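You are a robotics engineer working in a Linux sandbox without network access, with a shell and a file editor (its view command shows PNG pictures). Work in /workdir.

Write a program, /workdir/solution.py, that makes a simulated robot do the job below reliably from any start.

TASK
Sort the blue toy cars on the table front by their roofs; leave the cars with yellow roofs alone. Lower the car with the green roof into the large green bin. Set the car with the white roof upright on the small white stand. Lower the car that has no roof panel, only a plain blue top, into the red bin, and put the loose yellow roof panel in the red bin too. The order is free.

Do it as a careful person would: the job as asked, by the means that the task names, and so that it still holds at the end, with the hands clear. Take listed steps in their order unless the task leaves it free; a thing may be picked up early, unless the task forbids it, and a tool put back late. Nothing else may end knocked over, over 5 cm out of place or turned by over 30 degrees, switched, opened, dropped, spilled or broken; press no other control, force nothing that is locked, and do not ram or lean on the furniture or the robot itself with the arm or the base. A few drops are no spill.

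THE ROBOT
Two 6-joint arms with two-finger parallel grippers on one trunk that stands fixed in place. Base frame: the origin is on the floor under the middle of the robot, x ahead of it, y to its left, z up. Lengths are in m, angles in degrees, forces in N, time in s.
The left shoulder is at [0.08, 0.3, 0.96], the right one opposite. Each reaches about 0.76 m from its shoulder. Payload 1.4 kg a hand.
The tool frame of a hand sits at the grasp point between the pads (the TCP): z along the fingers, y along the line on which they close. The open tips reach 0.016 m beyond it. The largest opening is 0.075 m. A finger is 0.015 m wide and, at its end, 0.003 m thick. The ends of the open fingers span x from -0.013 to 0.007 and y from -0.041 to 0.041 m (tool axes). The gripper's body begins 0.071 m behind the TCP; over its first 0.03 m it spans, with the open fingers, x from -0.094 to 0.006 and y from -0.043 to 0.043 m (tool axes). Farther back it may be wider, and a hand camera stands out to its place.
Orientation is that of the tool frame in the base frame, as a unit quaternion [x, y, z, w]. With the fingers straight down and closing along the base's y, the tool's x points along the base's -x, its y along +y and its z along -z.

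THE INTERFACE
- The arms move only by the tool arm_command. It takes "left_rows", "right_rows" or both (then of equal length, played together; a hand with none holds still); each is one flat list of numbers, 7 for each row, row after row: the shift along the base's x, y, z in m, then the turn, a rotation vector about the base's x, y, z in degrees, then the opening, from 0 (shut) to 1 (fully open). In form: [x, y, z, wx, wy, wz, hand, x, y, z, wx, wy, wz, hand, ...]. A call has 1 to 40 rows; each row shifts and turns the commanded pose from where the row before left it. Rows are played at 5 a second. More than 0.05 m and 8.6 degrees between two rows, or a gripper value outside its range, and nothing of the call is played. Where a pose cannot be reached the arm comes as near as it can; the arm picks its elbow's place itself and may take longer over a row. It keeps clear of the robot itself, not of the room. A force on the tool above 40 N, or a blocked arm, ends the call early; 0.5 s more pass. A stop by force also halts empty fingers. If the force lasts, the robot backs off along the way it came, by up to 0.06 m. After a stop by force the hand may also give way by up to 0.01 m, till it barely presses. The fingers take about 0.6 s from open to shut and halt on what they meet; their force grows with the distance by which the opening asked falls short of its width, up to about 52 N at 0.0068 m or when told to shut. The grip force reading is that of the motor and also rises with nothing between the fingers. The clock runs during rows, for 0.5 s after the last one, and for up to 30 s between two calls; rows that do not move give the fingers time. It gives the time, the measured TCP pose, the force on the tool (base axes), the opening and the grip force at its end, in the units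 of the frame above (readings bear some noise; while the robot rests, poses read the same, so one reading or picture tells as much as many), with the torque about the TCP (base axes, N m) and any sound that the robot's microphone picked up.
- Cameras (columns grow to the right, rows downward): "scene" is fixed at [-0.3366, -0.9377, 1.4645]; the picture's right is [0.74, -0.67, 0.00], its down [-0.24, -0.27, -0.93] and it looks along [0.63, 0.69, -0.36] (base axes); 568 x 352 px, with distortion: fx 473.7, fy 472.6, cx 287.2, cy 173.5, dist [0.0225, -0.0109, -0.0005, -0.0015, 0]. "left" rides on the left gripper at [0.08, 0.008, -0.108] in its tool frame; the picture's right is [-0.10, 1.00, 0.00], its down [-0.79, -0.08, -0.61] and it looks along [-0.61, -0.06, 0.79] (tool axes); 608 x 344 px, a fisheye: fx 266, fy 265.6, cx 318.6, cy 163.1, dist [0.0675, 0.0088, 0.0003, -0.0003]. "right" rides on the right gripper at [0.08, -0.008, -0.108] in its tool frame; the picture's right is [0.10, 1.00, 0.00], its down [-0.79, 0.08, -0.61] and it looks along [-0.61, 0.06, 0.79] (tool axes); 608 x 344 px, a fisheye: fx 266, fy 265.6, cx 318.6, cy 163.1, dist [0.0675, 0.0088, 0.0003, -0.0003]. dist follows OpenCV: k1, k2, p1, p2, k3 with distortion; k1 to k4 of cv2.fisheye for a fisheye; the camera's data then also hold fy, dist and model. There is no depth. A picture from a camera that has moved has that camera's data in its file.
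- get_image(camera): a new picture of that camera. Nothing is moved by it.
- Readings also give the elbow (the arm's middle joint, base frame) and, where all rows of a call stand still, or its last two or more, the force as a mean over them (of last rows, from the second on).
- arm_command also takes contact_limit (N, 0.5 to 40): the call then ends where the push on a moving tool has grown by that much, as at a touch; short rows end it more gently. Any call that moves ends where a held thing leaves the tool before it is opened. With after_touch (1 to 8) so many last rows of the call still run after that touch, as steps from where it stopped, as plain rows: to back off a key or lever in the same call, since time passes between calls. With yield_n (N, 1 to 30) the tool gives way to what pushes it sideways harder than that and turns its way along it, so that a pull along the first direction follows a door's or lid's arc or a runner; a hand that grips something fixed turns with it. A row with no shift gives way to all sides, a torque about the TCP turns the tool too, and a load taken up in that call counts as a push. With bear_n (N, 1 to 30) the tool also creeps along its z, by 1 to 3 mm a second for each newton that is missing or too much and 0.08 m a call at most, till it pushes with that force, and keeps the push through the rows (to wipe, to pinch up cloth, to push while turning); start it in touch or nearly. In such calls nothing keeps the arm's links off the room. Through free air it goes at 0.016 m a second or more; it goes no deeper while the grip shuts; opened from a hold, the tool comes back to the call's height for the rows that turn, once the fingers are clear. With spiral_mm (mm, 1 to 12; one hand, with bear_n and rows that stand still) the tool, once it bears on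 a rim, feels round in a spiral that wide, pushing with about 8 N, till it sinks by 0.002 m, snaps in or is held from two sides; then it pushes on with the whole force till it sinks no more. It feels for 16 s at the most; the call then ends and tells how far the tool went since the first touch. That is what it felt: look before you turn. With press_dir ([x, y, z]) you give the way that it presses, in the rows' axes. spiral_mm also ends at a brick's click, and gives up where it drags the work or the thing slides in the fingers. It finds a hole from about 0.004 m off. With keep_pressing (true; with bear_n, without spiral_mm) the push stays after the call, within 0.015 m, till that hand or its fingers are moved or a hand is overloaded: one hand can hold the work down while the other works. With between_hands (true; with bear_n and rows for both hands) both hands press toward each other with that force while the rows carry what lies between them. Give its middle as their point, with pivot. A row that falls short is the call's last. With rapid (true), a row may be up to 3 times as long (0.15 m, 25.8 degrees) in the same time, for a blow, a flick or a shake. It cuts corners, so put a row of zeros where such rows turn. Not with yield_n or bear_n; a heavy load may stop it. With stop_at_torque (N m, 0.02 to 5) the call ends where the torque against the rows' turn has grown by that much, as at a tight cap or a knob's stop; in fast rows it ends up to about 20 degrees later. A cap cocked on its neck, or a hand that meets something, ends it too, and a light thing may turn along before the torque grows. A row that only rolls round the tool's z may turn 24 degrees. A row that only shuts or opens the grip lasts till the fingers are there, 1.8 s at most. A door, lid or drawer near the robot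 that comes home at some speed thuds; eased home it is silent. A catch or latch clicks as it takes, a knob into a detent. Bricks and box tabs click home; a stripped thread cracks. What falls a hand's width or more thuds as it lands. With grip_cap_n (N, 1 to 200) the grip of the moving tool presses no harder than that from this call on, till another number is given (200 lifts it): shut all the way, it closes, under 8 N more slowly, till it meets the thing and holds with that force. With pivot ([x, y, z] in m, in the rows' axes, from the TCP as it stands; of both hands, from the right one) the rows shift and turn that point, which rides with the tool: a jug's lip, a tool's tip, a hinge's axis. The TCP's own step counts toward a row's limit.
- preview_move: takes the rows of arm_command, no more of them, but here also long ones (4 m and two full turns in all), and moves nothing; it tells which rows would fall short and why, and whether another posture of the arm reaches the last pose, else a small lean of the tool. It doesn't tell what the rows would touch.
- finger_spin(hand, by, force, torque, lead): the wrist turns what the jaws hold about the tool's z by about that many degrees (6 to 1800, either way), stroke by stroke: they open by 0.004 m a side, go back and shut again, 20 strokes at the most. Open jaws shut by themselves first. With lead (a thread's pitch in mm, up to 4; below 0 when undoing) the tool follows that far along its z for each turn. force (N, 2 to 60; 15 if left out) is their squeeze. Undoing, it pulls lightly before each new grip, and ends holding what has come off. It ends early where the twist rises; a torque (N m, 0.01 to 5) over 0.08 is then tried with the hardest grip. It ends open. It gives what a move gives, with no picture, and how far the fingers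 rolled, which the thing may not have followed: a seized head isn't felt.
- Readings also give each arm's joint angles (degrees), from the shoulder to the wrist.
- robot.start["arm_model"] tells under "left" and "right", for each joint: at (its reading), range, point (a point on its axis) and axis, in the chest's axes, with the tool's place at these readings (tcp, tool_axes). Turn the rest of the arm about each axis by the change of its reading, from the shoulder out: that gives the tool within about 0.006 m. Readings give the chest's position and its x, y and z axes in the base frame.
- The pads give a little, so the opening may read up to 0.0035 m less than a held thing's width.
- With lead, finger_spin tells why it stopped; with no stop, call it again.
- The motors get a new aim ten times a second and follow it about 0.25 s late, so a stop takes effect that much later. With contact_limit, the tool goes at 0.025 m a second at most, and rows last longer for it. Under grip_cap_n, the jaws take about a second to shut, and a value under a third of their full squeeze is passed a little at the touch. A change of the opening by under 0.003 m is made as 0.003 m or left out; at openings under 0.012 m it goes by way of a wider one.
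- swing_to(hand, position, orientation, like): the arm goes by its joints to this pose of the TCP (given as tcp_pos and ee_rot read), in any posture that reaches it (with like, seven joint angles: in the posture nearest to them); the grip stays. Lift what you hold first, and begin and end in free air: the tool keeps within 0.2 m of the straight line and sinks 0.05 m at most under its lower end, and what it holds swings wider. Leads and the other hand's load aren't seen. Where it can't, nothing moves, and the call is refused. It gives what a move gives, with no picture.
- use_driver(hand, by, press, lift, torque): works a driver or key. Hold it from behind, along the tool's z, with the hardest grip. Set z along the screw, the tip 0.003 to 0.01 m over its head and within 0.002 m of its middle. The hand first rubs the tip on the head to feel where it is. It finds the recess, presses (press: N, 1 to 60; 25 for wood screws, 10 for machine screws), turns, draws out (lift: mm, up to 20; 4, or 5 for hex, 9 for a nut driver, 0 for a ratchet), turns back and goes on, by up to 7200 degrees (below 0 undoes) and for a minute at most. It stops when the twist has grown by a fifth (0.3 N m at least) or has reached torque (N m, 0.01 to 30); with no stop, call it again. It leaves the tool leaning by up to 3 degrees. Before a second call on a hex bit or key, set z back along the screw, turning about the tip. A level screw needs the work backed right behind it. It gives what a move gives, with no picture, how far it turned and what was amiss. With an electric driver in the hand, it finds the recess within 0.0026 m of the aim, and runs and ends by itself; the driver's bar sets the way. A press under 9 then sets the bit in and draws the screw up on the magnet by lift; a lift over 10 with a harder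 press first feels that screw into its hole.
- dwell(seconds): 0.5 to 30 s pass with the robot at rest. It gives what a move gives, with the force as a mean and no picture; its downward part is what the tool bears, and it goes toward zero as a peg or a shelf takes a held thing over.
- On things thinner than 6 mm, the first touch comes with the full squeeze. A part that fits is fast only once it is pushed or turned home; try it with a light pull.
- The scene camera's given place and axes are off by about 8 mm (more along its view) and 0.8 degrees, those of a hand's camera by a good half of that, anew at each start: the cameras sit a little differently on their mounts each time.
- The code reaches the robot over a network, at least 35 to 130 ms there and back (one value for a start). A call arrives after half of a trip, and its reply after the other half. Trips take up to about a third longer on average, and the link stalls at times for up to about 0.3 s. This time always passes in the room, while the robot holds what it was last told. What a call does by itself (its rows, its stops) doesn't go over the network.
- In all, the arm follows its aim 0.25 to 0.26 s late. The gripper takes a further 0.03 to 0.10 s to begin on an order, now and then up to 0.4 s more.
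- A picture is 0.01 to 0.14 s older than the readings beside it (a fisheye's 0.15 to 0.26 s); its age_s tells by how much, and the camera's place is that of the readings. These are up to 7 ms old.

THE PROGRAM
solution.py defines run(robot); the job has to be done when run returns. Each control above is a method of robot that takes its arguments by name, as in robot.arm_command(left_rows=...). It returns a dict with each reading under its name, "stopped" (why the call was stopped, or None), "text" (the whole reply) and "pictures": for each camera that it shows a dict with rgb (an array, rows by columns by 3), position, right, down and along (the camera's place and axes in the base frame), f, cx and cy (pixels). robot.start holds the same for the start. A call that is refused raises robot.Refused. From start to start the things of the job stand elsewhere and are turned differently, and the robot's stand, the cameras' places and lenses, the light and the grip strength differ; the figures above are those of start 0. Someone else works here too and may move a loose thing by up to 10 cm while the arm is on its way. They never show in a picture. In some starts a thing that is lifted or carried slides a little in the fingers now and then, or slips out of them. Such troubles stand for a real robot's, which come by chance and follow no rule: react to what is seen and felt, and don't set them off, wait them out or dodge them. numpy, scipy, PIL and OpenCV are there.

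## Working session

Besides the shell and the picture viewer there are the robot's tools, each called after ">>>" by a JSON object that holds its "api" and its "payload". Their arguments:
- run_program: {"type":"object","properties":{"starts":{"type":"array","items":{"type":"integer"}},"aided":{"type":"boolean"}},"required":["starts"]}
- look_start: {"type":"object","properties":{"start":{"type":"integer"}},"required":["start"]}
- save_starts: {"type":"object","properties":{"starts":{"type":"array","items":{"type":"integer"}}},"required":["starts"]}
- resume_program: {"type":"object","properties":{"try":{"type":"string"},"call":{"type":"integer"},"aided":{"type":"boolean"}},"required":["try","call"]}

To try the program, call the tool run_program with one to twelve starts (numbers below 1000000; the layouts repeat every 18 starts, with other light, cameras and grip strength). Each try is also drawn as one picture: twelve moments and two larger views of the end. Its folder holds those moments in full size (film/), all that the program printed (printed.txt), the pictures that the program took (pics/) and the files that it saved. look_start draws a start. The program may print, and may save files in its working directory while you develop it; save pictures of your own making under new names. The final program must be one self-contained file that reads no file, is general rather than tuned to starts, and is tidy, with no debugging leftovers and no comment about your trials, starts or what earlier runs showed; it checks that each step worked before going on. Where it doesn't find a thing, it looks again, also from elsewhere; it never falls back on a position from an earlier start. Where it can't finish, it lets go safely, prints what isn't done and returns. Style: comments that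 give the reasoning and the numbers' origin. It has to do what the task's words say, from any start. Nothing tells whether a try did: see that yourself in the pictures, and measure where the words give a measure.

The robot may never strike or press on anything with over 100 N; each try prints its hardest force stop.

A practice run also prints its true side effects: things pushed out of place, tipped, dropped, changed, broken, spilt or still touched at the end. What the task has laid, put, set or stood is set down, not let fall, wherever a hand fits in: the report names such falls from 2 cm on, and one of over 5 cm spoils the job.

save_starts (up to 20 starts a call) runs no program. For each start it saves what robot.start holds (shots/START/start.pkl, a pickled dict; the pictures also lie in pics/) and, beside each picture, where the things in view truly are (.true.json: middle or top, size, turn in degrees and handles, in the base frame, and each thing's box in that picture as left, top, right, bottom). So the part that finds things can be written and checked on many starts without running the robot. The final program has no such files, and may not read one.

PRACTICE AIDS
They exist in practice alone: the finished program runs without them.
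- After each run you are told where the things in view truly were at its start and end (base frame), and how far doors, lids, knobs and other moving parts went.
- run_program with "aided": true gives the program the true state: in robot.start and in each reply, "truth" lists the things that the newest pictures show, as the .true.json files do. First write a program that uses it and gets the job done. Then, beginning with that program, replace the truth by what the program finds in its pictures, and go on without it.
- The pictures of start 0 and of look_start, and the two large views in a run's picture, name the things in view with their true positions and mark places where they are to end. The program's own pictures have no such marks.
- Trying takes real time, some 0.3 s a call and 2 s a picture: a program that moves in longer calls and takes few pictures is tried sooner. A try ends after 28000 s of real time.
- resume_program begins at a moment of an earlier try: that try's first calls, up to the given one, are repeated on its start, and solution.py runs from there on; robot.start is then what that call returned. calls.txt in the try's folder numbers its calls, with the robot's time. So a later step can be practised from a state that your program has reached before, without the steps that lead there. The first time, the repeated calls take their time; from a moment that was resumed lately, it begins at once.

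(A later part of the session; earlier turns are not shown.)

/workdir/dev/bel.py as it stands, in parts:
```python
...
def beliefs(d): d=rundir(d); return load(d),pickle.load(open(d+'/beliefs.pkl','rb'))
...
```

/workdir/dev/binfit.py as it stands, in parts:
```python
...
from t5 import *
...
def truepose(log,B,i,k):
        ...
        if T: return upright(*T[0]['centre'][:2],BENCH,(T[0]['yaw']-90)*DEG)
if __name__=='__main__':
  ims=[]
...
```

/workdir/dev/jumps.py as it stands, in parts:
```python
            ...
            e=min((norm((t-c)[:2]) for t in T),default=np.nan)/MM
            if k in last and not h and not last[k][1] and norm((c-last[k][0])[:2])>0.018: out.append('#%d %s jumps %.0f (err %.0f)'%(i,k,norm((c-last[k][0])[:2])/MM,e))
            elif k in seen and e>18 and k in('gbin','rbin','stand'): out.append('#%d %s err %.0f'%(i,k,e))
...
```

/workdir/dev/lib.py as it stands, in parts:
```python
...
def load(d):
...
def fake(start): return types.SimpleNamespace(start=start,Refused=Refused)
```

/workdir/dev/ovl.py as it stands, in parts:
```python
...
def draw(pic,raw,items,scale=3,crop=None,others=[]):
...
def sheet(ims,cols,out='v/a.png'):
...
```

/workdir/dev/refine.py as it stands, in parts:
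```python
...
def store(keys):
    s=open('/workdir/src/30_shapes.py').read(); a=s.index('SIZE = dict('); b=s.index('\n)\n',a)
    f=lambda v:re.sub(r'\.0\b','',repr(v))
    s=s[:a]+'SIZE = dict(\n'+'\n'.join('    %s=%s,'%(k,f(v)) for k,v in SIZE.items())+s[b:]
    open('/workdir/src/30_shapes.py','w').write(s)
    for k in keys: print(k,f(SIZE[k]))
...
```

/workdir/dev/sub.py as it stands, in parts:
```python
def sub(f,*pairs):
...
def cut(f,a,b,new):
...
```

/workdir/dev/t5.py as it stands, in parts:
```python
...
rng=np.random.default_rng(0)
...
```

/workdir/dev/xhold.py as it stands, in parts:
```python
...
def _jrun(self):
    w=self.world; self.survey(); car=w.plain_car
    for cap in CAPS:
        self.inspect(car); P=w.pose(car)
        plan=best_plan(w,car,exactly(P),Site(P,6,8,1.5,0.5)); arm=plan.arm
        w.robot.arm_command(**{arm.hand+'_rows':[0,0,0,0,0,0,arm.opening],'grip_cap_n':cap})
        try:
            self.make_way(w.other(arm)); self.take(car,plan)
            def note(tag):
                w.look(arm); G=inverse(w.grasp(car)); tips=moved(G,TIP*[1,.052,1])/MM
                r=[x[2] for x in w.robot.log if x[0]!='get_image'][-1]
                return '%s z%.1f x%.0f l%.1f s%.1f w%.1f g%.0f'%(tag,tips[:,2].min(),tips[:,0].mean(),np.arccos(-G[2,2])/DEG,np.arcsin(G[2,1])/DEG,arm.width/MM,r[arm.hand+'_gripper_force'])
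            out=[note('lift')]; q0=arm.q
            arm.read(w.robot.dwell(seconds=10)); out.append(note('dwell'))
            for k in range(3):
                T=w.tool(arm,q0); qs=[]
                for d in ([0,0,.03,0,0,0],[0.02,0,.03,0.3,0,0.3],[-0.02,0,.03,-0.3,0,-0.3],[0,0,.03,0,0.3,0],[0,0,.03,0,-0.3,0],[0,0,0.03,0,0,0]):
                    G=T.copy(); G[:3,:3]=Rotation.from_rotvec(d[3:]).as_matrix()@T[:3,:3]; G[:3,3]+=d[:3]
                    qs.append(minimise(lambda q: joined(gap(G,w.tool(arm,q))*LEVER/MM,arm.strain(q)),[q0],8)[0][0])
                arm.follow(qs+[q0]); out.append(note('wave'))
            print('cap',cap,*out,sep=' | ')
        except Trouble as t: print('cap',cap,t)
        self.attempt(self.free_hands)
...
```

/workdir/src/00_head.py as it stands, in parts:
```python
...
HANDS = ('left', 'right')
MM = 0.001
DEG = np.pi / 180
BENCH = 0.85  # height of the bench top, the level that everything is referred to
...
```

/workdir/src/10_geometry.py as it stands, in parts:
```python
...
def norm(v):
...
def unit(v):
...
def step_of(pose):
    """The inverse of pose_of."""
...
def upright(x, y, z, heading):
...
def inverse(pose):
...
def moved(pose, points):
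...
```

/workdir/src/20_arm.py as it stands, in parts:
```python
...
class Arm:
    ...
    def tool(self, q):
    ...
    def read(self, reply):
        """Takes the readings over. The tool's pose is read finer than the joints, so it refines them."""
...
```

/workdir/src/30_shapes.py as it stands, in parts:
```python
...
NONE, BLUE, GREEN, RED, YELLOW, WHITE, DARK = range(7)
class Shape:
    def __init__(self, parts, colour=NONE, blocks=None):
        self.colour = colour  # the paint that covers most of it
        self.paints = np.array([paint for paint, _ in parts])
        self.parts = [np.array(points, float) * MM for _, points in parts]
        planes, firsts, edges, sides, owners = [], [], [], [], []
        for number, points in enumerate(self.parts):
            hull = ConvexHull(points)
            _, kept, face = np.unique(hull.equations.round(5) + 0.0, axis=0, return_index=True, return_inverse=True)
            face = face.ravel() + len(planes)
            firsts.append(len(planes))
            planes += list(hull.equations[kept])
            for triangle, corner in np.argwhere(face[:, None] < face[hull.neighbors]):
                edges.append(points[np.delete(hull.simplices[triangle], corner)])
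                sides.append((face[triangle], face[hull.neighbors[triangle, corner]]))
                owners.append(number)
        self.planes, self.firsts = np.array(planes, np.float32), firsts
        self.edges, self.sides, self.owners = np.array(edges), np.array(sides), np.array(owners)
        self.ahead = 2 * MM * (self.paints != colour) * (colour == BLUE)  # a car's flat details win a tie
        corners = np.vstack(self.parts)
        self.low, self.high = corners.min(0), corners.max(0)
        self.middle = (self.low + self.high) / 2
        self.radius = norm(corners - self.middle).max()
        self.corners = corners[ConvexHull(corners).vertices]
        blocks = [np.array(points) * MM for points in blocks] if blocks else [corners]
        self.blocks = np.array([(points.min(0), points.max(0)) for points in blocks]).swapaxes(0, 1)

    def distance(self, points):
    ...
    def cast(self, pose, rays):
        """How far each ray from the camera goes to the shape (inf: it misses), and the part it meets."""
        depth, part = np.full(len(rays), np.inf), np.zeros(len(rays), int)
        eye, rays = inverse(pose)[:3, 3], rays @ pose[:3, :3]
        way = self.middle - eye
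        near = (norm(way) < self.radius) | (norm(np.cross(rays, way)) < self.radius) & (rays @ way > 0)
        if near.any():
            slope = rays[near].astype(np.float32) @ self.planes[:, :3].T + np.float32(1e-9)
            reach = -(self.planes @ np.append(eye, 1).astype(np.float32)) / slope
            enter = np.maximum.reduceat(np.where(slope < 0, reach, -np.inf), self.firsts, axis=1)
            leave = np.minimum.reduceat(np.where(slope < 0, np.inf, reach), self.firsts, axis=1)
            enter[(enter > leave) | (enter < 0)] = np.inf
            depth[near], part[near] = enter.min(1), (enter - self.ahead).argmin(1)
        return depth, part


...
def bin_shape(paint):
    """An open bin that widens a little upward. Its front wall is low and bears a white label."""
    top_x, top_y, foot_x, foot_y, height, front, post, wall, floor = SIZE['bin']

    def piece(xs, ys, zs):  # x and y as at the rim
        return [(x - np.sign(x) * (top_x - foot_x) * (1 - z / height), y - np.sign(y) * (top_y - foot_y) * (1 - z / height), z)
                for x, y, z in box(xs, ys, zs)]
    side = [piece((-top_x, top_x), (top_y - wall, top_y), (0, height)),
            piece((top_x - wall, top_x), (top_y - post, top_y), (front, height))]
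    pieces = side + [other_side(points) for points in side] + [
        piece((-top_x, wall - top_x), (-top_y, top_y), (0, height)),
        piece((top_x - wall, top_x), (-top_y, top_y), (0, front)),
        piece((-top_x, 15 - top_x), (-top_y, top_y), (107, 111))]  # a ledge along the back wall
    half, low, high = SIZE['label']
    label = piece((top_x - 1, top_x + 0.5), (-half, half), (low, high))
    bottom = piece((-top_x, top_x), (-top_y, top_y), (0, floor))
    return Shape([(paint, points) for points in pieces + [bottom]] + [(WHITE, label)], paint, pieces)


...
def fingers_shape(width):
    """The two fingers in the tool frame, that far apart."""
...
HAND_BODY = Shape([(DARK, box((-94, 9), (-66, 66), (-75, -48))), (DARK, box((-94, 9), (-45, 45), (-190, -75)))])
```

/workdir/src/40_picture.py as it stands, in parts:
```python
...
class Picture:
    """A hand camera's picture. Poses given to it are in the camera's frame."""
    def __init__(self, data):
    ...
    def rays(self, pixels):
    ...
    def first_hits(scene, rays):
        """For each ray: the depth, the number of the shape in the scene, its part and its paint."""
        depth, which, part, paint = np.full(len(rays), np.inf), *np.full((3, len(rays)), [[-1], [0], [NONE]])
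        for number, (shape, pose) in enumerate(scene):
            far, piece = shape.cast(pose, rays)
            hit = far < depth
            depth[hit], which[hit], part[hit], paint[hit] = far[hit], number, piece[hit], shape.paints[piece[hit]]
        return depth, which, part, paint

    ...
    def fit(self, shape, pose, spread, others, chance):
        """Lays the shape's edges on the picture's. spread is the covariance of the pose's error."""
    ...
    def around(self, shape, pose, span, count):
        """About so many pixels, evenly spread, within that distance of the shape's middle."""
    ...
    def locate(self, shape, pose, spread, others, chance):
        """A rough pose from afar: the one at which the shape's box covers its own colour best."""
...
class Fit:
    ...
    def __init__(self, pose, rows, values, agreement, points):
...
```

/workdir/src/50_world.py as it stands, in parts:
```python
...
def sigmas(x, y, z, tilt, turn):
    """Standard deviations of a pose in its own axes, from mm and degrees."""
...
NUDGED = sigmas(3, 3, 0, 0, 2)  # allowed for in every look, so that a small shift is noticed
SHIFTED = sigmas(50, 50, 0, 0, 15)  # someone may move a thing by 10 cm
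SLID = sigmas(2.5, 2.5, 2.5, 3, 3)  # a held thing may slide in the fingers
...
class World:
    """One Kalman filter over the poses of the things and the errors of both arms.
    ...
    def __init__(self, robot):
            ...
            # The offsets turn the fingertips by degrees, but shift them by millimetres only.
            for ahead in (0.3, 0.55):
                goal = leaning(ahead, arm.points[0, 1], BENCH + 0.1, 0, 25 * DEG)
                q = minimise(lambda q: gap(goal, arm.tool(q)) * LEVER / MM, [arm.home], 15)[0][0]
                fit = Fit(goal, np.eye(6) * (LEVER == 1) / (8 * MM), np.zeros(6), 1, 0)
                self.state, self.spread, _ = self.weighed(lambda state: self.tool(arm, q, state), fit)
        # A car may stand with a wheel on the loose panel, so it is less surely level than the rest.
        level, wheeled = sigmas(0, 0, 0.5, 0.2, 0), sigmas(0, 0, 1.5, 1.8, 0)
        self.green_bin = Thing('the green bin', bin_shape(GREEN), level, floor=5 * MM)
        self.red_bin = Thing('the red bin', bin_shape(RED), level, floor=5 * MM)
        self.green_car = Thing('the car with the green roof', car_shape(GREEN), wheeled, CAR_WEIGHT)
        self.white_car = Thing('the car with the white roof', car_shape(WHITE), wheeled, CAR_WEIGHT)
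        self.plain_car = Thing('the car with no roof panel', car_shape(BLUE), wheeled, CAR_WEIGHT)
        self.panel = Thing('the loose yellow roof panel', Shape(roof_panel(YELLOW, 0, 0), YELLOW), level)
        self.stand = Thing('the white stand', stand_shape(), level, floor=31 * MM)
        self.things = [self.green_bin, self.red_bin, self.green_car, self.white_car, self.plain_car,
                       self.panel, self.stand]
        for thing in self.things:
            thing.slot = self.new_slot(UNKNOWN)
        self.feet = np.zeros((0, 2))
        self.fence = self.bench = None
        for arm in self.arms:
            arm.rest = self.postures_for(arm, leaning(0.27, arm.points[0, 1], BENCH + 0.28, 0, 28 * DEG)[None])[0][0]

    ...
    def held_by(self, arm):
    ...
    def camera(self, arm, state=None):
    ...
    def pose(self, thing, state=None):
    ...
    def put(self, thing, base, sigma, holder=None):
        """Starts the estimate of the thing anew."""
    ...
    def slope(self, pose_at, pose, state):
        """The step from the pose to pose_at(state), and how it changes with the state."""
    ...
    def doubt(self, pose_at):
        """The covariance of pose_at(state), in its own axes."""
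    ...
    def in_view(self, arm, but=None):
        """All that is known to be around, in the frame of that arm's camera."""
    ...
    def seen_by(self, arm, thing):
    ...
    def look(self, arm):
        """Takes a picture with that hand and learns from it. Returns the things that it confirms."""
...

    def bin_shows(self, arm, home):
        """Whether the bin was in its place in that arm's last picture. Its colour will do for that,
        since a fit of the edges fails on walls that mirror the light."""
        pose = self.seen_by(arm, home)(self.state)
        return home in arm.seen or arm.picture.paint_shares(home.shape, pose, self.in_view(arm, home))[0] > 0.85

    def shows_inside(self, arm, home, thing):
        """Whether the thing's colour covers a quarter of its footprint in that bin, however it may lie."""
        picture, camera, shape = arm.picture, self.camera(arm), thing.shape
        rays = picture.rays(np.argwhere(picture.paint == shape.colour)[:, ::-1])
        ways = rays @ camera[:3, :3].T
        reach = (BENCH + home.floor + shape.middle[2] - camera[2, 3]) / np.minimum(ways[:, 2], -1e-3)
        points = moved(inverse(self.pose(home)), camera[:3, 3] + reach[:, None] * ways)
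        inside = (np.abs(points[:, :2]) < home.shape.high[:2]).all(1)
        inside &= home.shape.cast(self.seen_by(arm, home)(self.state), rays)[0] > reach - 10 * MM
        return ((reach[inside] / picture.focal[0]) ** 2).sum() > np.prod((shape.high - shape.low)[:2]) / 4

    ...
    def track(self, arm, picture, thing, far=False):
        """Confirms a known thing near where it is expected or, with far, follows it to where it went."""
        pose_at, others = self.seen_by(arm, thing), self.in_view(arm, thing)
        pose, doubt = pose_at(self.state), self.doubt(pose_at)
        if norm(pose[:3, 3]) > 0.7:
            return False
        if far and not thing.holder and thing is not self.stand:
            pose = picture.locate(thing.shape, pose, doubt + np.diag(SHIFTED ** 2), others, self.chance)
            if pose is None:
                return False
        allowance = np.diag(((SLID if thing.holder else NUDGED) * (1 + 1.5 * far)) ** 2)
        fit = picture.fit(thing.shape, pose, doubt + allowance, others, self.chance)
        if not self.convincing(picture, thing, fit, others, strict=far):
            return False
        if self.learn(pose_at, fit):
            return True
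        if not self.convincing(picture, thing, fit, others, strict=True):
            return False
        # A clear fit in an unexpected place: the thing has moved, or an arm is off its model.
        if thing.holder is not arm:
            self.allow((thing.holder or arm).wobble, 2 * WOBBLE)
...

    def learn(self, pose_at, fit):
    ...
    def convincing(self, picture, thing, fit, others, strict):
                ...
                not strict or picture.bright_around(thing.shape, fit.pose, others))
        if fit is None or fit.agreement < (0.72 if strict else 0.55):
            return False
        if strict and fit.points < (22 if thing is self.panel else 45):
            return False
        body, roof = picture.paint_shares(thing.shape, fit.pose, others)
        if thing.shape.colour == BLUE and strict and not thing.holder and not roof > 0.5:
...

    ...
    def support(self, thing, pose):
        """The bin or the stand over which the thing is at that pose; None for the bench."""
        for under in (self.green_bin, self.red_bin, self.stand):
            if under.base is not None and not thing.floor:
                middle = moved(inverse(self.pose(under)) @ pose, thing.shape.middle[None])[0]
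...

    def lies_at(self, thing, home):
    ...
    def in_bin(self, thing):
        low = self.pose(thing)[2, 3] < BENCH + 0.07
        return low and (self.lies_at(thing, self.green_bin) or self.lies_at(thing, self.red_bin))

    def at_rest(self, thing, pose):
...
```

View /workdir/v/a.png

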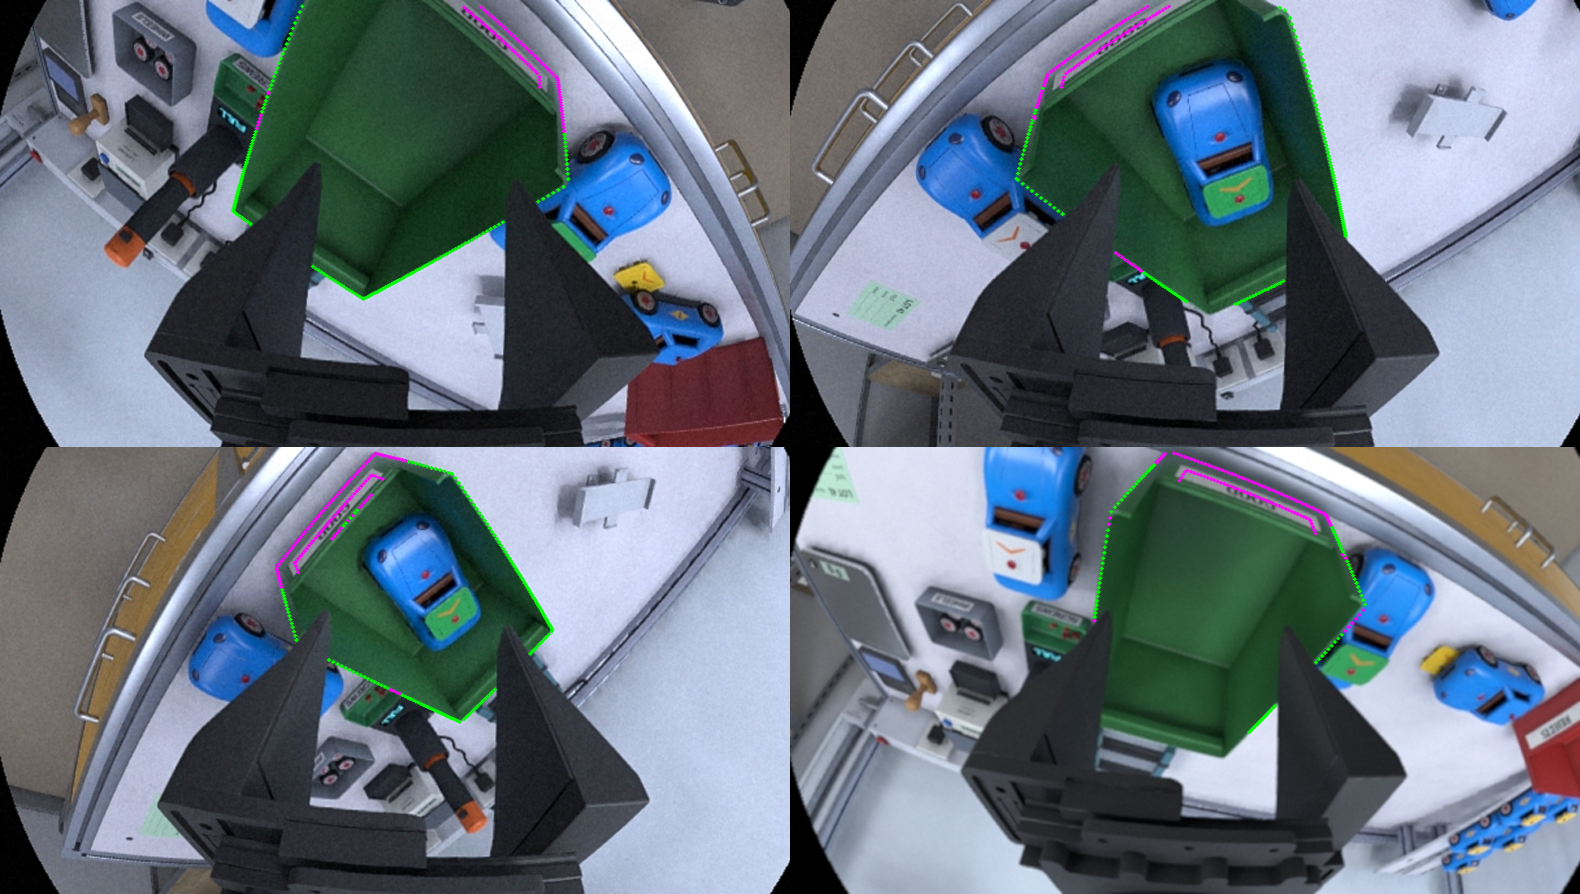

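```bash
cd /workdir && export OMP_NUM_THREADS=1; cat > dev/sheen.py <<'E'
import sys; sys.path.insert(0,'/workdir/dev')
from binfit import *
H={}
for d in sorted(glob.glob('/workdir/runs/02[67]_*'))[::2]:
    d=d.split('/')[-1]; log,B=beliefs(d)
    for i in range(2,len(B),3):
        n,hand,things,cam,tools,seen,widths=B[i]; pic=Picture(log[n][2]['pictures'][hand]); back=inverse(cam)
        for k in('gbin','rbin'):
            if k not in things: continue
            P=back@truepose(log,B,i,k); sh=SH[k]
            if norm(P[:3,3])>0.5: continue
            oth=[(SH[j],back@Q) for j,(Q,h) in things.items() if j!=k]+[(fingers_shape(max(w,2e-4)),back@T) for w,T in zip(widths,tools)]+[(HAND_BODY,back@T) for T in tools]
            px=pic.around(sh,P,sh.radius,2500); rays=pic.rays(px); depth,which,part,paint=pic.first_hits([(sh,P)]+oth,rays)
            m=(which==0)&(paint==sh.colour)
            if m.sum()<30: continue
            hit=moved(inverse(P),rays[m]*depth[m,None]); dist=np.abs(hit@sh.planes[:,:3].T+sh.planes[:,3]); own=np.searchsorted(sh.firsts,np.arange(len(sh.planes)),'right')-1
            dist[own[None]!=part[m,None]]=1; N=sh.planes[dist.argmin(1),:3]; cos=-(N*(rays[m]@P[:3,:3])).sum(1)
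            outer=((N[:,:2]*hit[:,:2]).sum(1)>0.03); ok=pic.paint[px[m,1],px[m,0]]==sh.colour
            for o in(0,1):
                for b in range(10):
                    s=(outer==o)&(np.floor(cos*10)==b)
                    if s.sum()>5: H.setdefault((k,o,b),[]).append(ok[s].mean())
for k in('gbin','rbin'):
    for o in(0,1): print(k,['inner','outer'][o],*['%.2f/%.2f'%(np.mean(H.get((k,o,b),[np.nan])),np.percentile(H.get((k,o,b),[np.nan]),20)) for b in range(10)])
E
python dev/sheen.py
```

```text
gbin inner 0.97/1.00 0.99/1.00 0.93/0.92 0.95/0.99 0.95/0.96 0.92/0.92 0.96/0.94 0.98/0.97 0.98/0.98 0.95/0.95
gbin outer 0.11/0.05 0.25/0.00 0.25/0.00 0.49/0.20 0.71/0.57 0.90/0.84 0.95/0.93 0.98/0.98 0.98/0.99 0.96/0.96
rbin inner 0.99/1.00 1.00/1.00 0.99/0.97 0.99/0.99 0.99/0.99 0.99/0.99 0.97/0.95 0.98/0.96 0.98/0.97 0.98/0.97
rbin outer 0.51/0.25 0.43/0.23 0.74/0.65 0.82/0.70 0.81/0.61 0.93/0.80 0.96/0.96 0.96/0.97 0.99/0.99 0.98/0.97
```

```bash
cd /workdir && export OMP_NUM_THREADS=1; cp -r src src_027; cat dev/sub.py; cat > dev/replay.py <<'E'
import sys,copy; sys.path.insert(0,'/workdir/dev')
from binfit import *
NAMES=dict(gbin='green_bin',rbin='red_bin',green='green_car',white='white_car',plain='plain_car',panel='panel',stand='stand')
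def replay(d):
    """Runs the present perception over a recorded try; yields after each look."""
    log,B=beliefs(d); rb=fake(log[0][2]); w=World(rb); prev={}
    for i,(n,hand,things,cam,tools,seen,widths) in enumerate(B):
        r=[x[2] for x in log[:n] if x[0]!='get_image'][-1]
        # holder changes happened at the posture of the grip
        for k in NAMES:
            t=getattr(w,NAMES[k]); now=things.get(k,(None,None))[1]; was=prev.get(k,(None,None))[1]
            if now!=was:
                h=now or was; a=w.arms[HANDS.index(h)]
                js=[j for j in range(B[i-1][0],n) if log[j][0]=='arm_command' and h+'_rows' in log[j][1] and (log[j][1][h+'_rows'][-1]==0)==bool(now)]
                if js: a.read(log[js[0]][2])
                if t.base is None: pass
                elif now: w.put(t,inverse(w.tool(a))@w.pose(t),SLID,a)
                elif k in things and log[js[0]-1][0]=='get_image': w.put(t,w.at_rest(t,w.pose(t)),t.seated+1.5*NUDGED)
                else: t.base=t.holder=None
        for a in w.arms: a.read(r)
        prev=things; arm=w.arms[HANDS.index(hand)]; rb.get_image=lambda camera: log[n][2]
        s=w.look(arm); yield i,w,arm,[k for k in NAMES if getattr(w,NAMES[k]) in s],log,B
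def err(w,log,B,i,k):
    P=truepose(log,B,i,k); t=getattr(w,NAMES[k])
    return np.nan if P is None or t.base is None else norm((w.pose(t)-P)[:2,3])/MM
if __name__=='__main__':
  rows=[]
  for d in sys.argv[2:]:
    for i,w,arm,seen,log,B in replay(d):
        held=w.held_by(arm); cam=w.camera(arm); T=w.tool(arm)
        for k in('gbin','rbin'):
            t=getattr(w,NAMES[k])
            if t.base is None or i<8: continue
            L=moved(inverse(w.pose(t)),T[:3,3][None])[0]; M=w.seen_by(arm,t)(w.state)[:3,3]
            kind='top' if held and (np.abs(L[:2])<[.117,.075]).all() and L[2]>0.13 else 'inside' if (np.abs(L[:2])<[.117,.075]).all() and L[2]<0.13 else 'view' if not held and L[2]>.14 and unit(M)@unit(np.array([0,-.22,1]))>np.cos(14*DEG) and norm(M)<.5 else 'side' if norm(L[:2])<0.32 else 'far'
            row=dict(d=d,i=i,k=k,kind=kind,seen=k in seen,err=err(w,log,B,i,k),trials=[])
            if kind in('top','view') or kind=='side' and i%3==0:
                for _ in range(3 if kind!='side' else 1):
                    keep=t.base,w.state.copy(),w.spread.copy(),w.feet,w.bench,w.fence
                    a,r=rng.uniform(0,2*np.pi),rng.uniform(0.025,0.1); P0=w.pose(t)
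                    t.base=t.base@upright(r*np.cos(a),r*np.sin(a),0,rng.normal(0,0.03))
                    ok=w.track(arm,arm.picture,t) or w.track(arm,arm.picture,t,far=True)
                    row['trials'].append((ok,norm((w.pose(t)-P0)[:2,3])/MM,r/MM))
                    t.base,w.state,w.spread,w.feet,w.bench,w.fence=keep
            rows.append(row)
  pickle.dump(rows,open(sys.argv[1],'wb'))
E
cat > dev/repsum.py <<'E'
import pickle,sys,numpy as np
R=sum([pickle.load(open(f,'rb')) for f in sys.argv[1:]],[])
for k in('gbin','rbin'):
  for kind in('view','top','inside','side','far'):
    r=[x for x in R if x['k']==k and x['kind']==kind]; t=np.array([y for x in r for y in x['trials']]).reshape(-1,3); e=np.array([x['err'] for x in r])
    print(k,kind,len(r),'seen %.2f'%np.mean([x['seen'] for x in r]),'err med %.1f p95 %.1f >12: %d'%(np.nanmedian(e),np.nanpercentile(e,95),(e>12).sum()),'| moved: %d found %d, falsely confirmed %d, unseen %d'%(len(t),((t[:,0]>0)&(t[:,1]<12)).sum(),((t[:,0]>0)&(t[:,1]>=12)).sum(),(t[:,0]==0).sum()))
print('unseen views',[(x['d'][-7:],x['i'],x['k'][0]) for x in R if x['kind']=='view' and not x['seen']][:30])
print('big errors',[(x['d'][-7:],x['i'],x['k'][0],round(x['err'])) for x in R if x['err']>12 and x['seen']][:30])
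E
cat > dev/rep.sh <<'E'
export OMP_NUM_THREADS=1; cd /workdir
python dev/replay.py /tmp/a.pkl 026_start66 027_start73 027_start58 025_start2 022_start32 026_start56 020_start13 2>&1 | tail -5 &
python dev/replay.py /tmp/b.pkl 026_start55 027_start19 027_start67 020_start10 022_start35 026_start61 026_start60 2>&1 | tail -5; wait
python dev/repsum.py /tmp/a.pkl /tmp/b.pkl
E
time sh dev/rep.sh
```

```text
def sub(f,*pairs):
    s=open(f).read()
    for a,b in zip(pairs[::2],pairs[1::2]):
        assert s.count(a)==1,(f,s.count(a),a)
        s=s.replace(a,b)
    open(f,'w').write(s)
def cut(f,a,b,new):
    s=open(f).read(); assert s.count(a)==1,(s.count(a),a); i=s.index(a); j=s.index(b,i) if b else len(s)
    open(f,'w').write(s[:i]+new+s[j:])
gbin view 36 seen 0.42 err med 3.5 p95 32.3 >12: 6 | moved: 108 found 23, falsely confirmed 6, unseen 79
gbin top 16 seen 0.94 err med 2.2 p95 11.0 >12: 1 | moved: 48 found 35, falsely confirmed 1, unseen 12
gbin inside 46 seen 0.83 err med 3.3 p95 35.6 >12: 10 | moved: 0 found 0, falsely confirmed 0, unseen 0
gbin side 339 seen 0.65 err med 3.2 p95 16.5 >12: 21 | moved: 120 found 51, falsely confirmed 9, unseen 60
gbin far 438 seen 0.23 err med 3.3 p95 4.8 >12: 6 | moved: 0 found 0, falsely confirmed 0, unseen 0
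rbin view 78 seen 0.97 err med 3.1 p95 19.6 >12: 16 | moved: 234 found 97, falsely confirmed 17, unseen 120
rbin top 35 seen 1.00 err med 2.1 p95 5.6 >12: 1 | moved: 105 found 53, falsely confirmed 16, unseen 36
rbin inside 117 seen 0.83 err med 3.0 p95 19.0 >12: 35 | moved: 0 found 0, falsely confirmed 0, unseen 0
rbin side 150 seen 0.57 err med 2.3 p95 7.0 >12: 0 | moved: 48 found 21, falsely confirmed 2, unseen 25
rbin far 495 seen 0.27 err med 2.3 p95 7.6 >12: 5 | moved: 0 found 0, falsely confirmed 0, unseen 0
unseen views [('start66', 8, 'g'), ('start66', 17, 'g'), ('start66', 18, 'g'), ('start66', 19, 'g'), ('start58', 8, 'g'), ('start58', 17, 'g'), ('_start2', 8, 'g'), ('_start2', 14, 'g'), ('_start2', 22, 'g'), ('start32', 17, 'g'), ('start56', 8, 'g'), ('start56', 17, 'g'), ('start13', 8, 'g'), ('start13', 18, 'g'), ('start19', 17, 'g'), ('start67', 8, 'g'), ('start67', 19, 'g'), ('start10', 8, 'g'), ('start10', 17, 'g'), ('start10', 18, 'r'), ('start10', 19, 'r'), ('start61', 8, 'g'), ('start60', 8, 'g')]
big errors [('start66', 14, 'g', 32), ('start66', 16, 'g', 24), ('start73', 11, 'g', 14), ('start73', 12, 'g', 16), ('_start2', 41, 'r', 13), ('_start2', 42, 'r', 13), ('_start2', 43, 'r', 13), ('_start2', 44, 'r', 17), ('_start2', 45, 'r', 17), ('_start2', 46, 'r', 17), ('_start2', 47, 'r', 17), ('_start2', 48, 'r', 18), ('_start2', 49, 'r', 17), ('_start2', 50, 'r', 15), ('_start2', 51, 'r', 16), ('_start2', 52, 'r', 16), ('_start2', 53, 'r', 16), ('_start2', 54, 'r', 14), ('_start2', 55, 'r', 14), ('_start2', 58, 'r', 15), ('_start2', 59, 'r', 16), ('_start2', 60, 'r', 15), ('_start2', 61, 'r', 15), ('_start2', 62, 'r', 14), ('_start2', 65, 'r', 15), ('_start2', 66, 'r', 15), ('_start2', 67, 'r', 15), ('_start2', 68, 'r', 16), ('_start2', 69, 'r', 16), ('_start2',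 70, 'r', 15)]
real	3m58.635s
user	7m16.403s
sys	0m21.503s
```

```bash
cd /workdir && export OMP_NUM_THREADS=1; python - <<'E'
import sys; sys.path.insert(0,'dev')
from sub import *
sub('src/30_shapes.py',
'''    def __init__(self, parts, colour=NONE, blocks=None):
''','''    def __init__(self, parts, colour=NONE, blocks=None, glossy=False):
''',
'''        self.corners = corners[ConvexHull(corners).vertices]
''','''        self.corners = corners[ConvexHull(corners).vertices]
        outer = (corners @ self.planes[:, :3].T + self.planes[:, 3]).max(0) < MM
        self.glossy = np.flatnonzero(glossy & outer & (np.abs(self.planes[:, 2]) < 0.5))
''',
'''        """How far each ray from the camera goes to the shape (inf: it misses), and the part it meets."""
''','''        """How far each ray from the camera goes to the shape (inf: it misses), and the part it meets.
        That is -1 on a glossy outer wall seen at over 60 degrees, which mirrors the bench and has no colour."""
''',
'''            depth[near], part[near] = enter.min(1), (enter - self.ahead).argmin(1)
''','''            sheen = (reach[:, self.glossy] == enter.min(1, keepdims=True)) & (slope[:, self.glossy] > -0.5)
            depth[near], part[near] = enter.min(1), np.where(sheen.any(1), -1, (enter - self.ahead).argmin(1))
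''',
'''[(WHITE, label)], paint, pieces)''','''[(WHITE, label)], paint, pieces, glossy=True)''')
sub('src/40_picture.py',
'''            depth[hit], which[hit], part[hit], paint[hit] = far[hit], number, piece[hit], shape.paints[piece[hit]]
''','''            depth[hit], which[hit], part[hit] = far[hit], number, piece[hit]
            paint[hit] = np.append(shape.paints, NONE)[piece[hit]]
''')
E
cat > dev/reloc.py <<'E'
import sys; sys.path.insert(0,'/workdir/dev')
from binfit import *
# locate + fit of moved bins in overview and top looks
R=pickle.load(open('/tmp/a.pkl','rb'))+pickle.load(open('/tmp/b.pkl','rb'))
last=None
for x in [x for x in R if x['kind']==sys.argv[1]][::int(sys.argv[2])]:
    d,i,k=x['d'],x['i'],x['k']
    if d!=last: log,B=beliefs(d); last=d
    n,hand,things,cam,tools,seen,widths=B[i]; pic=Picture(log[n][2]['pictures'][hand]); back=inverse(cam)
    oth=[(SH[j],back@P) for j,(P,h) in things.items() if j!=k]+[(fingers_shape(max(w,2e-4)),back@T) for w,T in zip(widths,tools)]+[(HAND_BODY,back@T) for T in tools]
    P=back@truepose(log,B,i,k); D=np.diag(sigmas(3,3,2,0.5,0.5)**2); out=[]
    f=pic.fit(SH[k],P,D+np.diag(NUDGED**2),oth,rng); out.append('true: '+('%.2f %d'%(f.agreement,f.points) if f else 'None'))
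    for _ in range(3):
        a,r=rng.uniform(0,2*np.pi),rng.uniform(0.025,0.1); Q=P@upright(r*np.cos(a),r*np.sin(a),0,0)
        L=pic.locate(SH[k],Q,D+np.diag(SHIFTED**2),oth,rng)
        if L is None: out.append('-'); continue
        f=pic.fit(SH[k],L,D+np.diag((2.5*NUDGED)**2),oth,rng); e=lambda A:'%.0f,%.0f,%.0f'%tuple((step_of(inverse(P)@A)/sigmas(1,1,1,1,1))[[0,1,5]])
        out.append('%s > %s'%(e(L),'%s %.2f %d'%(e(f.pose),f.agreement,f.points) if f else None))
    print(d[-2:],i,k[0],*out,sep=' | ')
E
python dev/reloc.py view 4; echo; python dev/reloc.py top 4
```

```text
66 | 8 | g | true: 0.95 91 | -12,-1,0 > -5,-1,1 0.96 93 | -17,-1,0 > -5,-1,1 0.97 94 | -12,-0,0 > -5,-0,1 0.96 93
66 | 20 | g | true: 0.92 46 | -3,10,-1 > -4,4,1 0.94 48 | -5,11,-1 > -5,5,1 0.94 48 | -4,10,-1 > -5,5,0 0.96 49
66 | 42 | r | true: 1.00 44 | -7,2,-1 > -7,1,-0 0.97 39 | -8,1,-0 > -8,2,-0 1.00 39 | -6,1,-0 > -5,1,-0 0.98 40
73 | 18 | g | true: 0.92 92 | 9,-1,1 > 2,-1,1 0.92 91 | 12,0,1 > 2,-1,1 0.89 90 | 15,-1,1 > 2,-0,1 0.89 90
73 | 46 | r | true: 1.00 83 | 12,1,-0 > -5,-0,-1 1.00 83 | 13,-0,1 > -6,-1,-1 1.00 82 | 12,-1,-1 > -6,-1,-1 1.00 81
58 | 34 | r | true: 1.00 45 | -5,-6,-1 > 1,-7,1 0.98 48 | -5,-6,-1 > 1,-7,1 1.00 47 | -7,-6,-0 > 1,-7,1 0.98 48
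t2 | 8 | g | true: 0.94 29 | -22,2,1 > -10,3,-0 0.93 27 | -19,-0,2 > -8,3,-0 0.90 26 | -14,1,2 > -10,3,-0 0.83 25
t2 | 23 | r | true: 0.99 148 | 1,-2,-0 > -1,-1,0 0.99 147 | -57,-2,-1 > -57,-2,-0 0.64 83 | 0,-2,-0 > -1,-1,0 0.99 146
t2 | 45 | r | true: 1.00 78 | -46,-5,-0 > -45,-5,0 0.46 36 | -44,-3,1 > -45,-5,0 0.42 34 | -43,-1,0 > -44,-4,0 0.46 37
t2 | 61 | r | true: 1.00 75 | -40,3,-0 > -45,-3,-1 0.44 36 | -42,3,-0 > -44,-1,-0 0.47 36 | -43,2,1 > -46,-5,-1 0.45 36
t2 | 77 | r | true: 1.00 70 | -45,-5,-3 > -48,-9,-0 0.47 36 | -44,-4,-3 > -46,-6,-0 0.48 37 | -45,-5,-2 > -45,-6,-0 0.47 36
t2 | 92 | r | true: 0.92 92 | -57,-6,-1 > -60,-11,-1 0.63 79 | -58,-6,-1 > -54,-10,-0 0.63 79 | -59,-7,-1 > -58,-10,-0 0.63 80
32 | 17 | g | true: 0.90 57 | -26,3,-0 > -18,2,0 0.55 43 | -26,3,-1 > -9,2,0 0.63 45 | -26,3,-1 > -4,2,-0 0.76 53
32 | 37 | r | true: 0.98 62 | -1,0,-0 > 5,0,-1 0.98 62 | 1,1,-1 > 5,0,-0 1.00 61 | 0,1,-1 > 4,0,-0 0.98 62
56 | 18 | r | true: 0.98 110 | -2,-1,0 > -1,-2,0 0.98 109 | -1,-2,-1 > -1,-2,0 0.98 109 | -10,-2,-0 > -1,-2,0 0.98 109
13 | 8 | g | true: 0.64 44 | -2,3,1 > 8,5,-0 0.63 45 | -2,4,1 > 9,5,-0 0.61 43 | 5,5,-1 > 10,5,-1 0.91 53
13 | 29 | r | true: 0.98 96 | 14,-0,-2 > 3,-1,-1 0.98 96 | 15,-0,-0 > 3,-1,-1 0.98 96 | 14,-0,-1 > 3,-1,-1 0.98 97
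55 | 18 | g | true: 0.97 114 | 16,-3,-0 > -2,-2,-0 0.99 118 | 21,-3,-0 > 0,-2,-0 0.86 101 | 19,-3,-0 > 0,-2,-0 0.86 101
55 | 47 | r | true: 1.00 105 | 20,-2,-0 > 1,-1,-1 1.00 106 | 18,-2,-1 > 1,-1,-1 1.00 105 | 18,-2,-1 > 1,-1,-1 1.00 107
19 | 17 | g | true: 0.90 89 | 9,-0,1 > 1,-1,0 0.89 89 | 11,-0,1 > 1,-1,0 0.89 89 | 12,-1,1 > 2,-1,0 0.91 91
19 | 41 | r | true: 0.97 76 | 16,2,-2 > 0,1,-0 0.97 74 | 14,3,0 > -0,1,-0 0.97 75 | 15,1,-1 > -0,1,-0 0.99 75
67 | 30 | r | true: 0.95 97 | 11,5,1 > 1,3,0 0.95 97 | 13,4,1 > 1,3,0 0.95 97 | 11,4,1 > 1,3,0 0.96 97
10 | 17 | g | true: 0.98 40 | -9,-3,3 > -7,0,0 0.96 46 | -7,-1,2 > -7,1,0 0.94 47 | -7,-0,1 > -7,0,0 0.98 46
10 | 38 | r | true: 1.00 64 | -5,-3,0 > -1,-3,-0 0.97 63 | -5,-3,0 > -1,-3,-0 1.00 64 | -5,-3,0 > -2,-3,-0 1.00 67
35 | 8 | g | true: 0.96 54 | -10,3,-2 > -1,-1,-0 0.96 54 | -13,2,-2 > -1,-0,-0 0.96 52 | -12,0,-0 > -1,-1,-0 0.96 54
35 | 36 | r | true: 0.99 71 | -16,1,-1 > -2,-0,-0 0.97 71 | -15,0,-1 > -3,-0,-0 0.97 68 | -13,1,-1 > -2,0,-0 0.97 70
61 | 18 | r | true: 1.00 75 | -11,-2,0 > -3,-2,0 1.00 75 | -23,-2,0 > -3,-2,0 0.97 73 | -17,-2,1 > -3,-1,0 0.99 73
60 | 8 | g | true: 0.97 39 | -13,-1,0 > -9,-1,0 0.97 35 | -12,-2,1 > -8,-1,0 0.95 38 | -13,-2,1 > -8,-1,0 0.95 37
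60 | 35 | r | true: 1.00 102 | 21,-0,-0 > -1,1,1 1.00 102 | 20,1,0 > -1,1,1 1.00 104 | 20,1,-0 > -1,1,1 1.00 103

66 | 13 | g | true: 0.80 41 | -4,22,-1 > -7,23,-1 0.37 22 | -4,20,1 > -7,23,-1 0.35 21 | -7,19,-1 > -7,23,-1 0.37 22
73 | 32 | r | true: 0.94 135 | -41,46,-24 > -34,22,-20 0.25 27 | -0,7,-1 > 0,4,-0 0.96 133 | -37,48,-23 > -33,19,-19 0.27 29
58 | 49 | r | true: 1.00 45 | 22,-7,0 > 19,-6,0 0.94 48 | -15,-6,0 > -15,-6,0 1.00 44 | -13,-7,0 > -13,-7,0 1.00 43
32 | 13 | g | true: 0.84 47 | -0,25,20 > 1,32,18 0.33 20 | 5,29,19 > 2,32,18 0.32 20 | 5,29,19 > 2,33,18 0.36 22
56 | 30 | r | true: 0.92 81 | -39,-2,1 > -39,-1,0 0.94 63 | -26,-2,0 > -26,-2,0 0.92 66 | -9,-1,1 > -12,-1,0 0.95 74
13 | 35 | r | true: 1.00 52 | -8,-1,-1 > 1,-1,-1 1.00 53 | -15,-1,-1 > 3,-1,-1 1.00 52 | 7,-0,-1 > 4,-1,-1 1.00 52
55 | 61 | r | true: 1.00 47 | -36,0,-1 > -23,3,-1 0.94 51 | -33,-0,-0 > -21,2,-1 0.94 51 | -29,-0,0 > -17,1,-1 0.94 50
67 | 13 | g | true: 0.96 52 | -6,1,2 > -3,1,0 0.98 53 | -9,1,1 > -6,0,0 0.98 51 | -8,1,1 > -5,1,0 0.96 52
67 | 36 | r | true: 0.97 60 | -17,3,1 > 0,3,0 0.95 59 | -58,1,1 > -62,1,1 0.64 35 | 69,2,-0 > 44,5,1 0.69 41
10 | 43 | r | true: 0.98 119 | 2,-2,0 > 0,-2,-0 0.99 119 | 4,-3,0 > 0,-2,-0 0.98 118 | -2,-3,-0 > -0,-2,-0 0.97 116
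35 | 41 | r | true: 0.94 48 | -6,-1,1 > -3,-0,-0 0.94 48 | -4,0,-0 > -3,0,-1 0.90 47 | -2,-1,-1 > -1,-0,-0 0.94 48
60 | 13 | g | true: 1.00 53 | -4,1,-0 > -4,1,0 1.00 53 | -1,2,-0 > -2,1,0 1.00 53 | -9,1,-0 > -5,1,0 1.00 52
60 | 42 | r | true: 1.00 61 | -13,1,0 > 2,2,1 1.00 60 | -12,2,0 > 1,3,1 1.00 61 | -2,1,0 > 3,3,1 1.00 61
```

```bash
cd /workdir && export OMP_NUM_THREADS=1; python - <<'E'
import sys; sys.path.insert(0,'dev')
from sub import *
f='src/50_world.py'
cut(f,'    def bin_shows(self, arm, home):','    def shows_inside','''    def pinned(self, arm, thing):
        """Whether that arm's last picture showed the thing, and its place is known to 8 mm each way.
        A view of one wall alone doesn't tell how far along that wall a bin has been moved."""
        return thing in arm.seen and np.diag(self.doubt(self.seen_by(arm, thing)))[:2].max() < (8 * MM) ** 2

''')
cut(f,'        if far and not thing.holder and thing is not self.stand:','        if self.learn(pose_at, fit):','''        guesses = [pose]
        if far and not thing.holder and thing is not self.stand:
            pose = picture.locate(thing.shape, pose, doubt + np.diag(SHIFTED ** 2), others, self.chance)
            if pose is None:
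                return False
            # A bin's low front and its label make that rough pose err along its length, by up to 6 cm.
            guesses = pose @ upright(np.array([0, -0.04, 0.04] if thing in self.bins else [0]), 0, 0, 0)
        spread = doubt + np.diag(((SLID if thing.holder else NUDGED) * (1 + 1.5 * far)) ** 2)
        fits = [picture.fit(thing.shape, guess, spread, others, self.chance) for guess in guesses]
        fits = [fit for fit in fits if self.convincing(picture, thing, fit, others, strict=far)]
        if not fits:
            return False
        fit = max(fits, key=lambda fit: fit.points * fit.agreement ** 4)
''')
sub(f,'''        if fit is None or fit.agreement < (0.72 if strict else 0.55):
            return False
        if strict and fit.points < (22 if thing is self.panel else 45):
            return False
''','''        # The share of the edges that must be found. A bin's are plain and sharp, a car's are rounded.
        least = ((0.7, 0.8) if thing in self.bins else (0.55, 0.72))[strict]
        if fit is None or fit.agreement < least:
            return False
        if strict and fit.points < (45 if thing.shape.colour == BLUE else 22):
            return False
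''',
'''        self.things = [self.green_bin, self.red_bin, self.green_car, self.white_car, self.plain_car,
                       self.panel, self.stand]
''','''        self.bins = [self.green_bin, self.red_bin]
        self.things = self.bins + [self.green_car, self.white_car, self.plain_car, self.panel, self.stand]
''',
'''        for under in (self.green_bin, self.red_bin, self.stand):
''','''        for under in self.bins + [self.stand]:
''',
'''        low = self.pose(thing)[2, 3] < BENCH + 0.07
        return low and (self.lies_at(thing, self.green_bin) or self.lies_at(thing, self.red_bin))
''','''        pose = self.pose(thing)
        return pose[2, 3] < BENCH + 0.07 and self.support(thing, pose) in self.bins
''')
sub('dev/replay.py','''row['trials'].append((ok,norm((w.pose(t)-P0)[:2,3])/MM,r/MM))''','''arm.seen=[t]*ok; row['trials'].append((w.pinned(arm,t),norm((w.pose(t)-P0)[:2,3])/MM,r/MM))''',
"seen=k in seen,err","seen=w.pinned(arm,t),err",
"            if kind in('top','view')","            seen0=arm.seen\n            if kind in('top','view')",
"            rows.append(row)","            rows.append(row); arm.seen=seen0")
E
sed -i 's/025_start2/025_start3/' dev/rep.sh; time sh dev/rep.sh
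```

```text
gbin view 37 seen 0.92 err med 2.6 p95 37.7 >12: 3 | moved: 111 found 93, falsely confirmed 4, unseen 14
gbin top 16 seen 1.00 err med 2.2 p95 4.3 >12: 0 | moved: 48 found 31, falsely confirmed 3, unseen 14
gbin inside 46 seen 0.83 err med 2.3 p95 36.1 >12: 7 | moved: 0 found 0, falsely confirmed 0, unseen 0
gbin side 344 seen 0.76 err med 2.0 p95 4.2 >12: 3 | moved: 120 found 35, falsely confirmed 10, unseen 75
gbin far 434 seen 0.22 err med 1.9 p95 4.1 >12: 6 | moved: 0 found 0, falsely confirmed 0, unseen 0
rbin view 76 seen 1.00 err med 2.6 p95 7.7 >12: 1 | moved: 228 found 207, falsely confirmed 8, unseen 13
rbin top 35 seen 1.00 err med 1.9 p95 5.4 >12: 0 | moved: 105 found 68, falsely confirmed 4, unseen 33
rbin inside 116 seen 0.62 err med 3.2 p95 13.0 >12: 7 | moved: 0 found 0, falsely confirmed 0, unseen 0
rbin side 146 seen 0.52 err med 2.3 p95 5.4 >12: 4 | moved: 45 found 15, falsely confirmed 1, unseen 29
rbin far 504 seen 0.23 err med 2.3 p95 6.2 >12: 7 | moved: 0 found 0, falsely confirmed 0, unseen 0
unseen views [('_start3', 8, 'g'), ('start13', 8, 'g'), ('start19', 17, 'g')]
big errors [('start58', 64, 'r', 37), ('start58', 65, 'r', 38), ('start56', 61, 'r', 21), ('start19', 23, 'g', 34), ('start19', 24, 'g', 33), ('start10', 18, 'r', 18)]
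real	4m16.305s
user	7m50.334s
sys	0m20.431s
```

```bash
cd /workdir && export OMP_NUM_THREADS=1; cat > dev/repview.py <<'E'
import sys; sys.path.insert(0,'/workdir/dev')
from replay import *
ims=[]
for a in sys.argv[1:]:
    d,k,idx=a.split(':'); I=list(map(int,idx.split(',')))
    for i,w,arm,seen,log,B in replay(d):
        t=getattr(w,NAMES[k])
        if min(I)-3<=i: print(d,i,arm.hand[0],seen,'err %.0f'%err(w,log,B,i,k),'sd',(np.sqrt(np.diag(w.doubt(w.seen_by(arm,t)))[:2])/MM).round(1))
        if i in I: ims.append(draw(arm.picture,log[B[i][0]][2]['pictures'][arm.hand]['rgb'],[(t.shape,w.seen_by(arm,t)(w.state))],0.85,others=w.in_view(arm,t)))
        if i==max(I): break
sheet(ims,3,'v/%s.png'%os.environ.get('O','a'))
E
O=b python dev/repview.py 027_start19:gbin:17,23 020_start10:rbin:18 025_start3:gbin:8 020_start13:gbin:8 > /tmp/o1 & python dev/repview.py 027_start58:rbin:64 026_start56:rbin:61; wait; cat /tmp/o1; python -c "
import cv2,numpy as np; cv2.imwrite('v/a.png',np.vstack([cv2.imread('v/a.png'),cv2.imread('v/b.png')]))"; python - <<'E'
import pickle
R=pickle.load(open('/tmp/a.pkl','rb'))+pickle.load(open('/tmp/b.pkl','rb'))
print([(x['d'][-2:],x['i'],x['k'][0],x['kind'],round(t[1]),round(t[2])) for x in R for t in x['trials'] if t[0] and t[1]>=12])
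E
```

```text
027_start58 61 l ['white'] err 45 sd [7.8 7.6]
027_start58 62 r ['white'] err 45 sd [7.6 6.3]
027_start58 63 l ['white'] err 44 sd [7.8 7.4]
027_start58 64 r ['rbin', 'white', 'stand'] err 36 sd [5. 2.]
026_start56 58 r ['white'] err 4 sd [1.6 2.7]
026_start56 59 l ['rbin', 'white', 'plain'] err 4 sd [0.3 0.6]
026_start56 60 r ['white', 'stand'] err 4 sd [1.1 2.5]
026_start56 61 r ['white'] err 4 sd [1.6 2.8]
027_start19 14 r ['plain'] err 33 sd [1.4 1.2]
027_start19 15 r [] err 33 sd [1.7 1.5]
027_start19 16 r ['plain', 'panel'] err 33 sd [1.4 1.3]
027_start19 17 r ['green', 'white'] err 34 sd [3.9 4.4]
027_start19 18 l ['rbin'] err 34 sd [10.4  4.4]
027_start19 19 l ['rbin', 'plain', 'stand'] err 33 sd [1.4 0.7]
027_start19 20 r ['rbin', 'plain', 'stand'] err 33 sd [1.3 0.8]
027_start19 21 r ['rbin', 'plain', 'stand'] err 33 sd [1.2 0.7]
027_start19 22 r ['rbin', 'plain', 'stand'] err 33 sd [1.9 0.8]
027_start19 23 r ['gbin', 'rbin', 'plain'] err 34 sd [2.3 1.6]
020_start10 15 r ['gbin', 'green'] err 1 sd [4.  2.4]
020_start10 16 r ['gbin', 'green', 'white', 'plain', 'stand'] err 1 sd [1.1 0.7]
020_start10 17 r ['gbin', 'green', 'white', 'plain', 'panel'] err 1 sd [1.  0.8]
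020_start10 18 l ['rbin', 'plain'] err 18 sd [6.1 0.9]
025_start3 5 r ['gbin', 'green', 'white', 'plain'] err 1 sd [1.  0.5]
025_start3 6 r ['rbin', 'green', 'plain', 'panel', 'stand'] err 1 sd [1.6 0.7]
025_start3 7 r ['gbin', 'rbin', 'plain', 'stand'] err 1 sd [1.4 0.7]
025_start3 8 r ['green', 'white', 'plain', 'panel'] err 55 sd [0.8 0.6]
020_start13 5 r ['gbin', 'green', 'white', 'plain', 'panel', 'stand'] err 4 sd [0.9 0.5]
020_start13 6 r ['rbin', 'green', 'plain', 'panel', 'stand'] err 3 sd [1.6 0.7]
020_start13 7 r ['rbin', 'plain', 'stand'] err 4 sd [1.6 1. ]
020_start13 8 r ['green', 'white', 'plain', 'panel', 'stand'] err 56 sd [0.8 0.6]
[('66', 12, 'g', 'side', 28, 28), ('66', 38, 'r', 'top', 21, 28), ('73', 54, 'g', 'side', 35, 35), ('58', 8, 'g', 'view', 92, 82), ('58', 12, 'g', 'side', 56, 57), ('t3', 27, 'r', 'side', 26, 55), ('t3', 30, 'g', 'side', 52, 52), ('t3', 39, 'r', 'view', 56, 57), ('t3', 55, 'r', 'view', 39, 39), ('t3', 62, 'r', 'view', 65, 70), ('t3', 88, 'r', 'view', 42, 39), ('32', 46, 'r', 'view', 20, 26), ('32', 54, 'g', 'side', 96, 96), ('56', 13, 'g', 'top', 21, 26), ('56', 30, 'r', 'top', 85, 88), ('13', 14, 'g', 'top', 32, 37), ('55', 24, 'g', 'side', 42, 42), ('55', 42, 'g', 'side', 93, 96), ('55', 57, 'g', 'side', 27, 27), ('19', 17, 'g', 'view', 33, 55), ('19', 17, 'g', 'view', 33, 68), ('19', 17, 'g', 'view', 33, 64), ('19', 24, 'g', 'side', 30, 30), ('19', 31, 'r', 'top', 34, 37), ('35', 13, 'g', 'top', 39, 39), ('35', 45, 'r', 'view', 28, 36), ('35', 45, 'r', 'view', 29, 37), ('61', 35, 'r', 'view', 16, 26), ('60', 24, 'g', 'side', 70, 72), ('60', 41, 'r', 'top', 29, 68)]
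```

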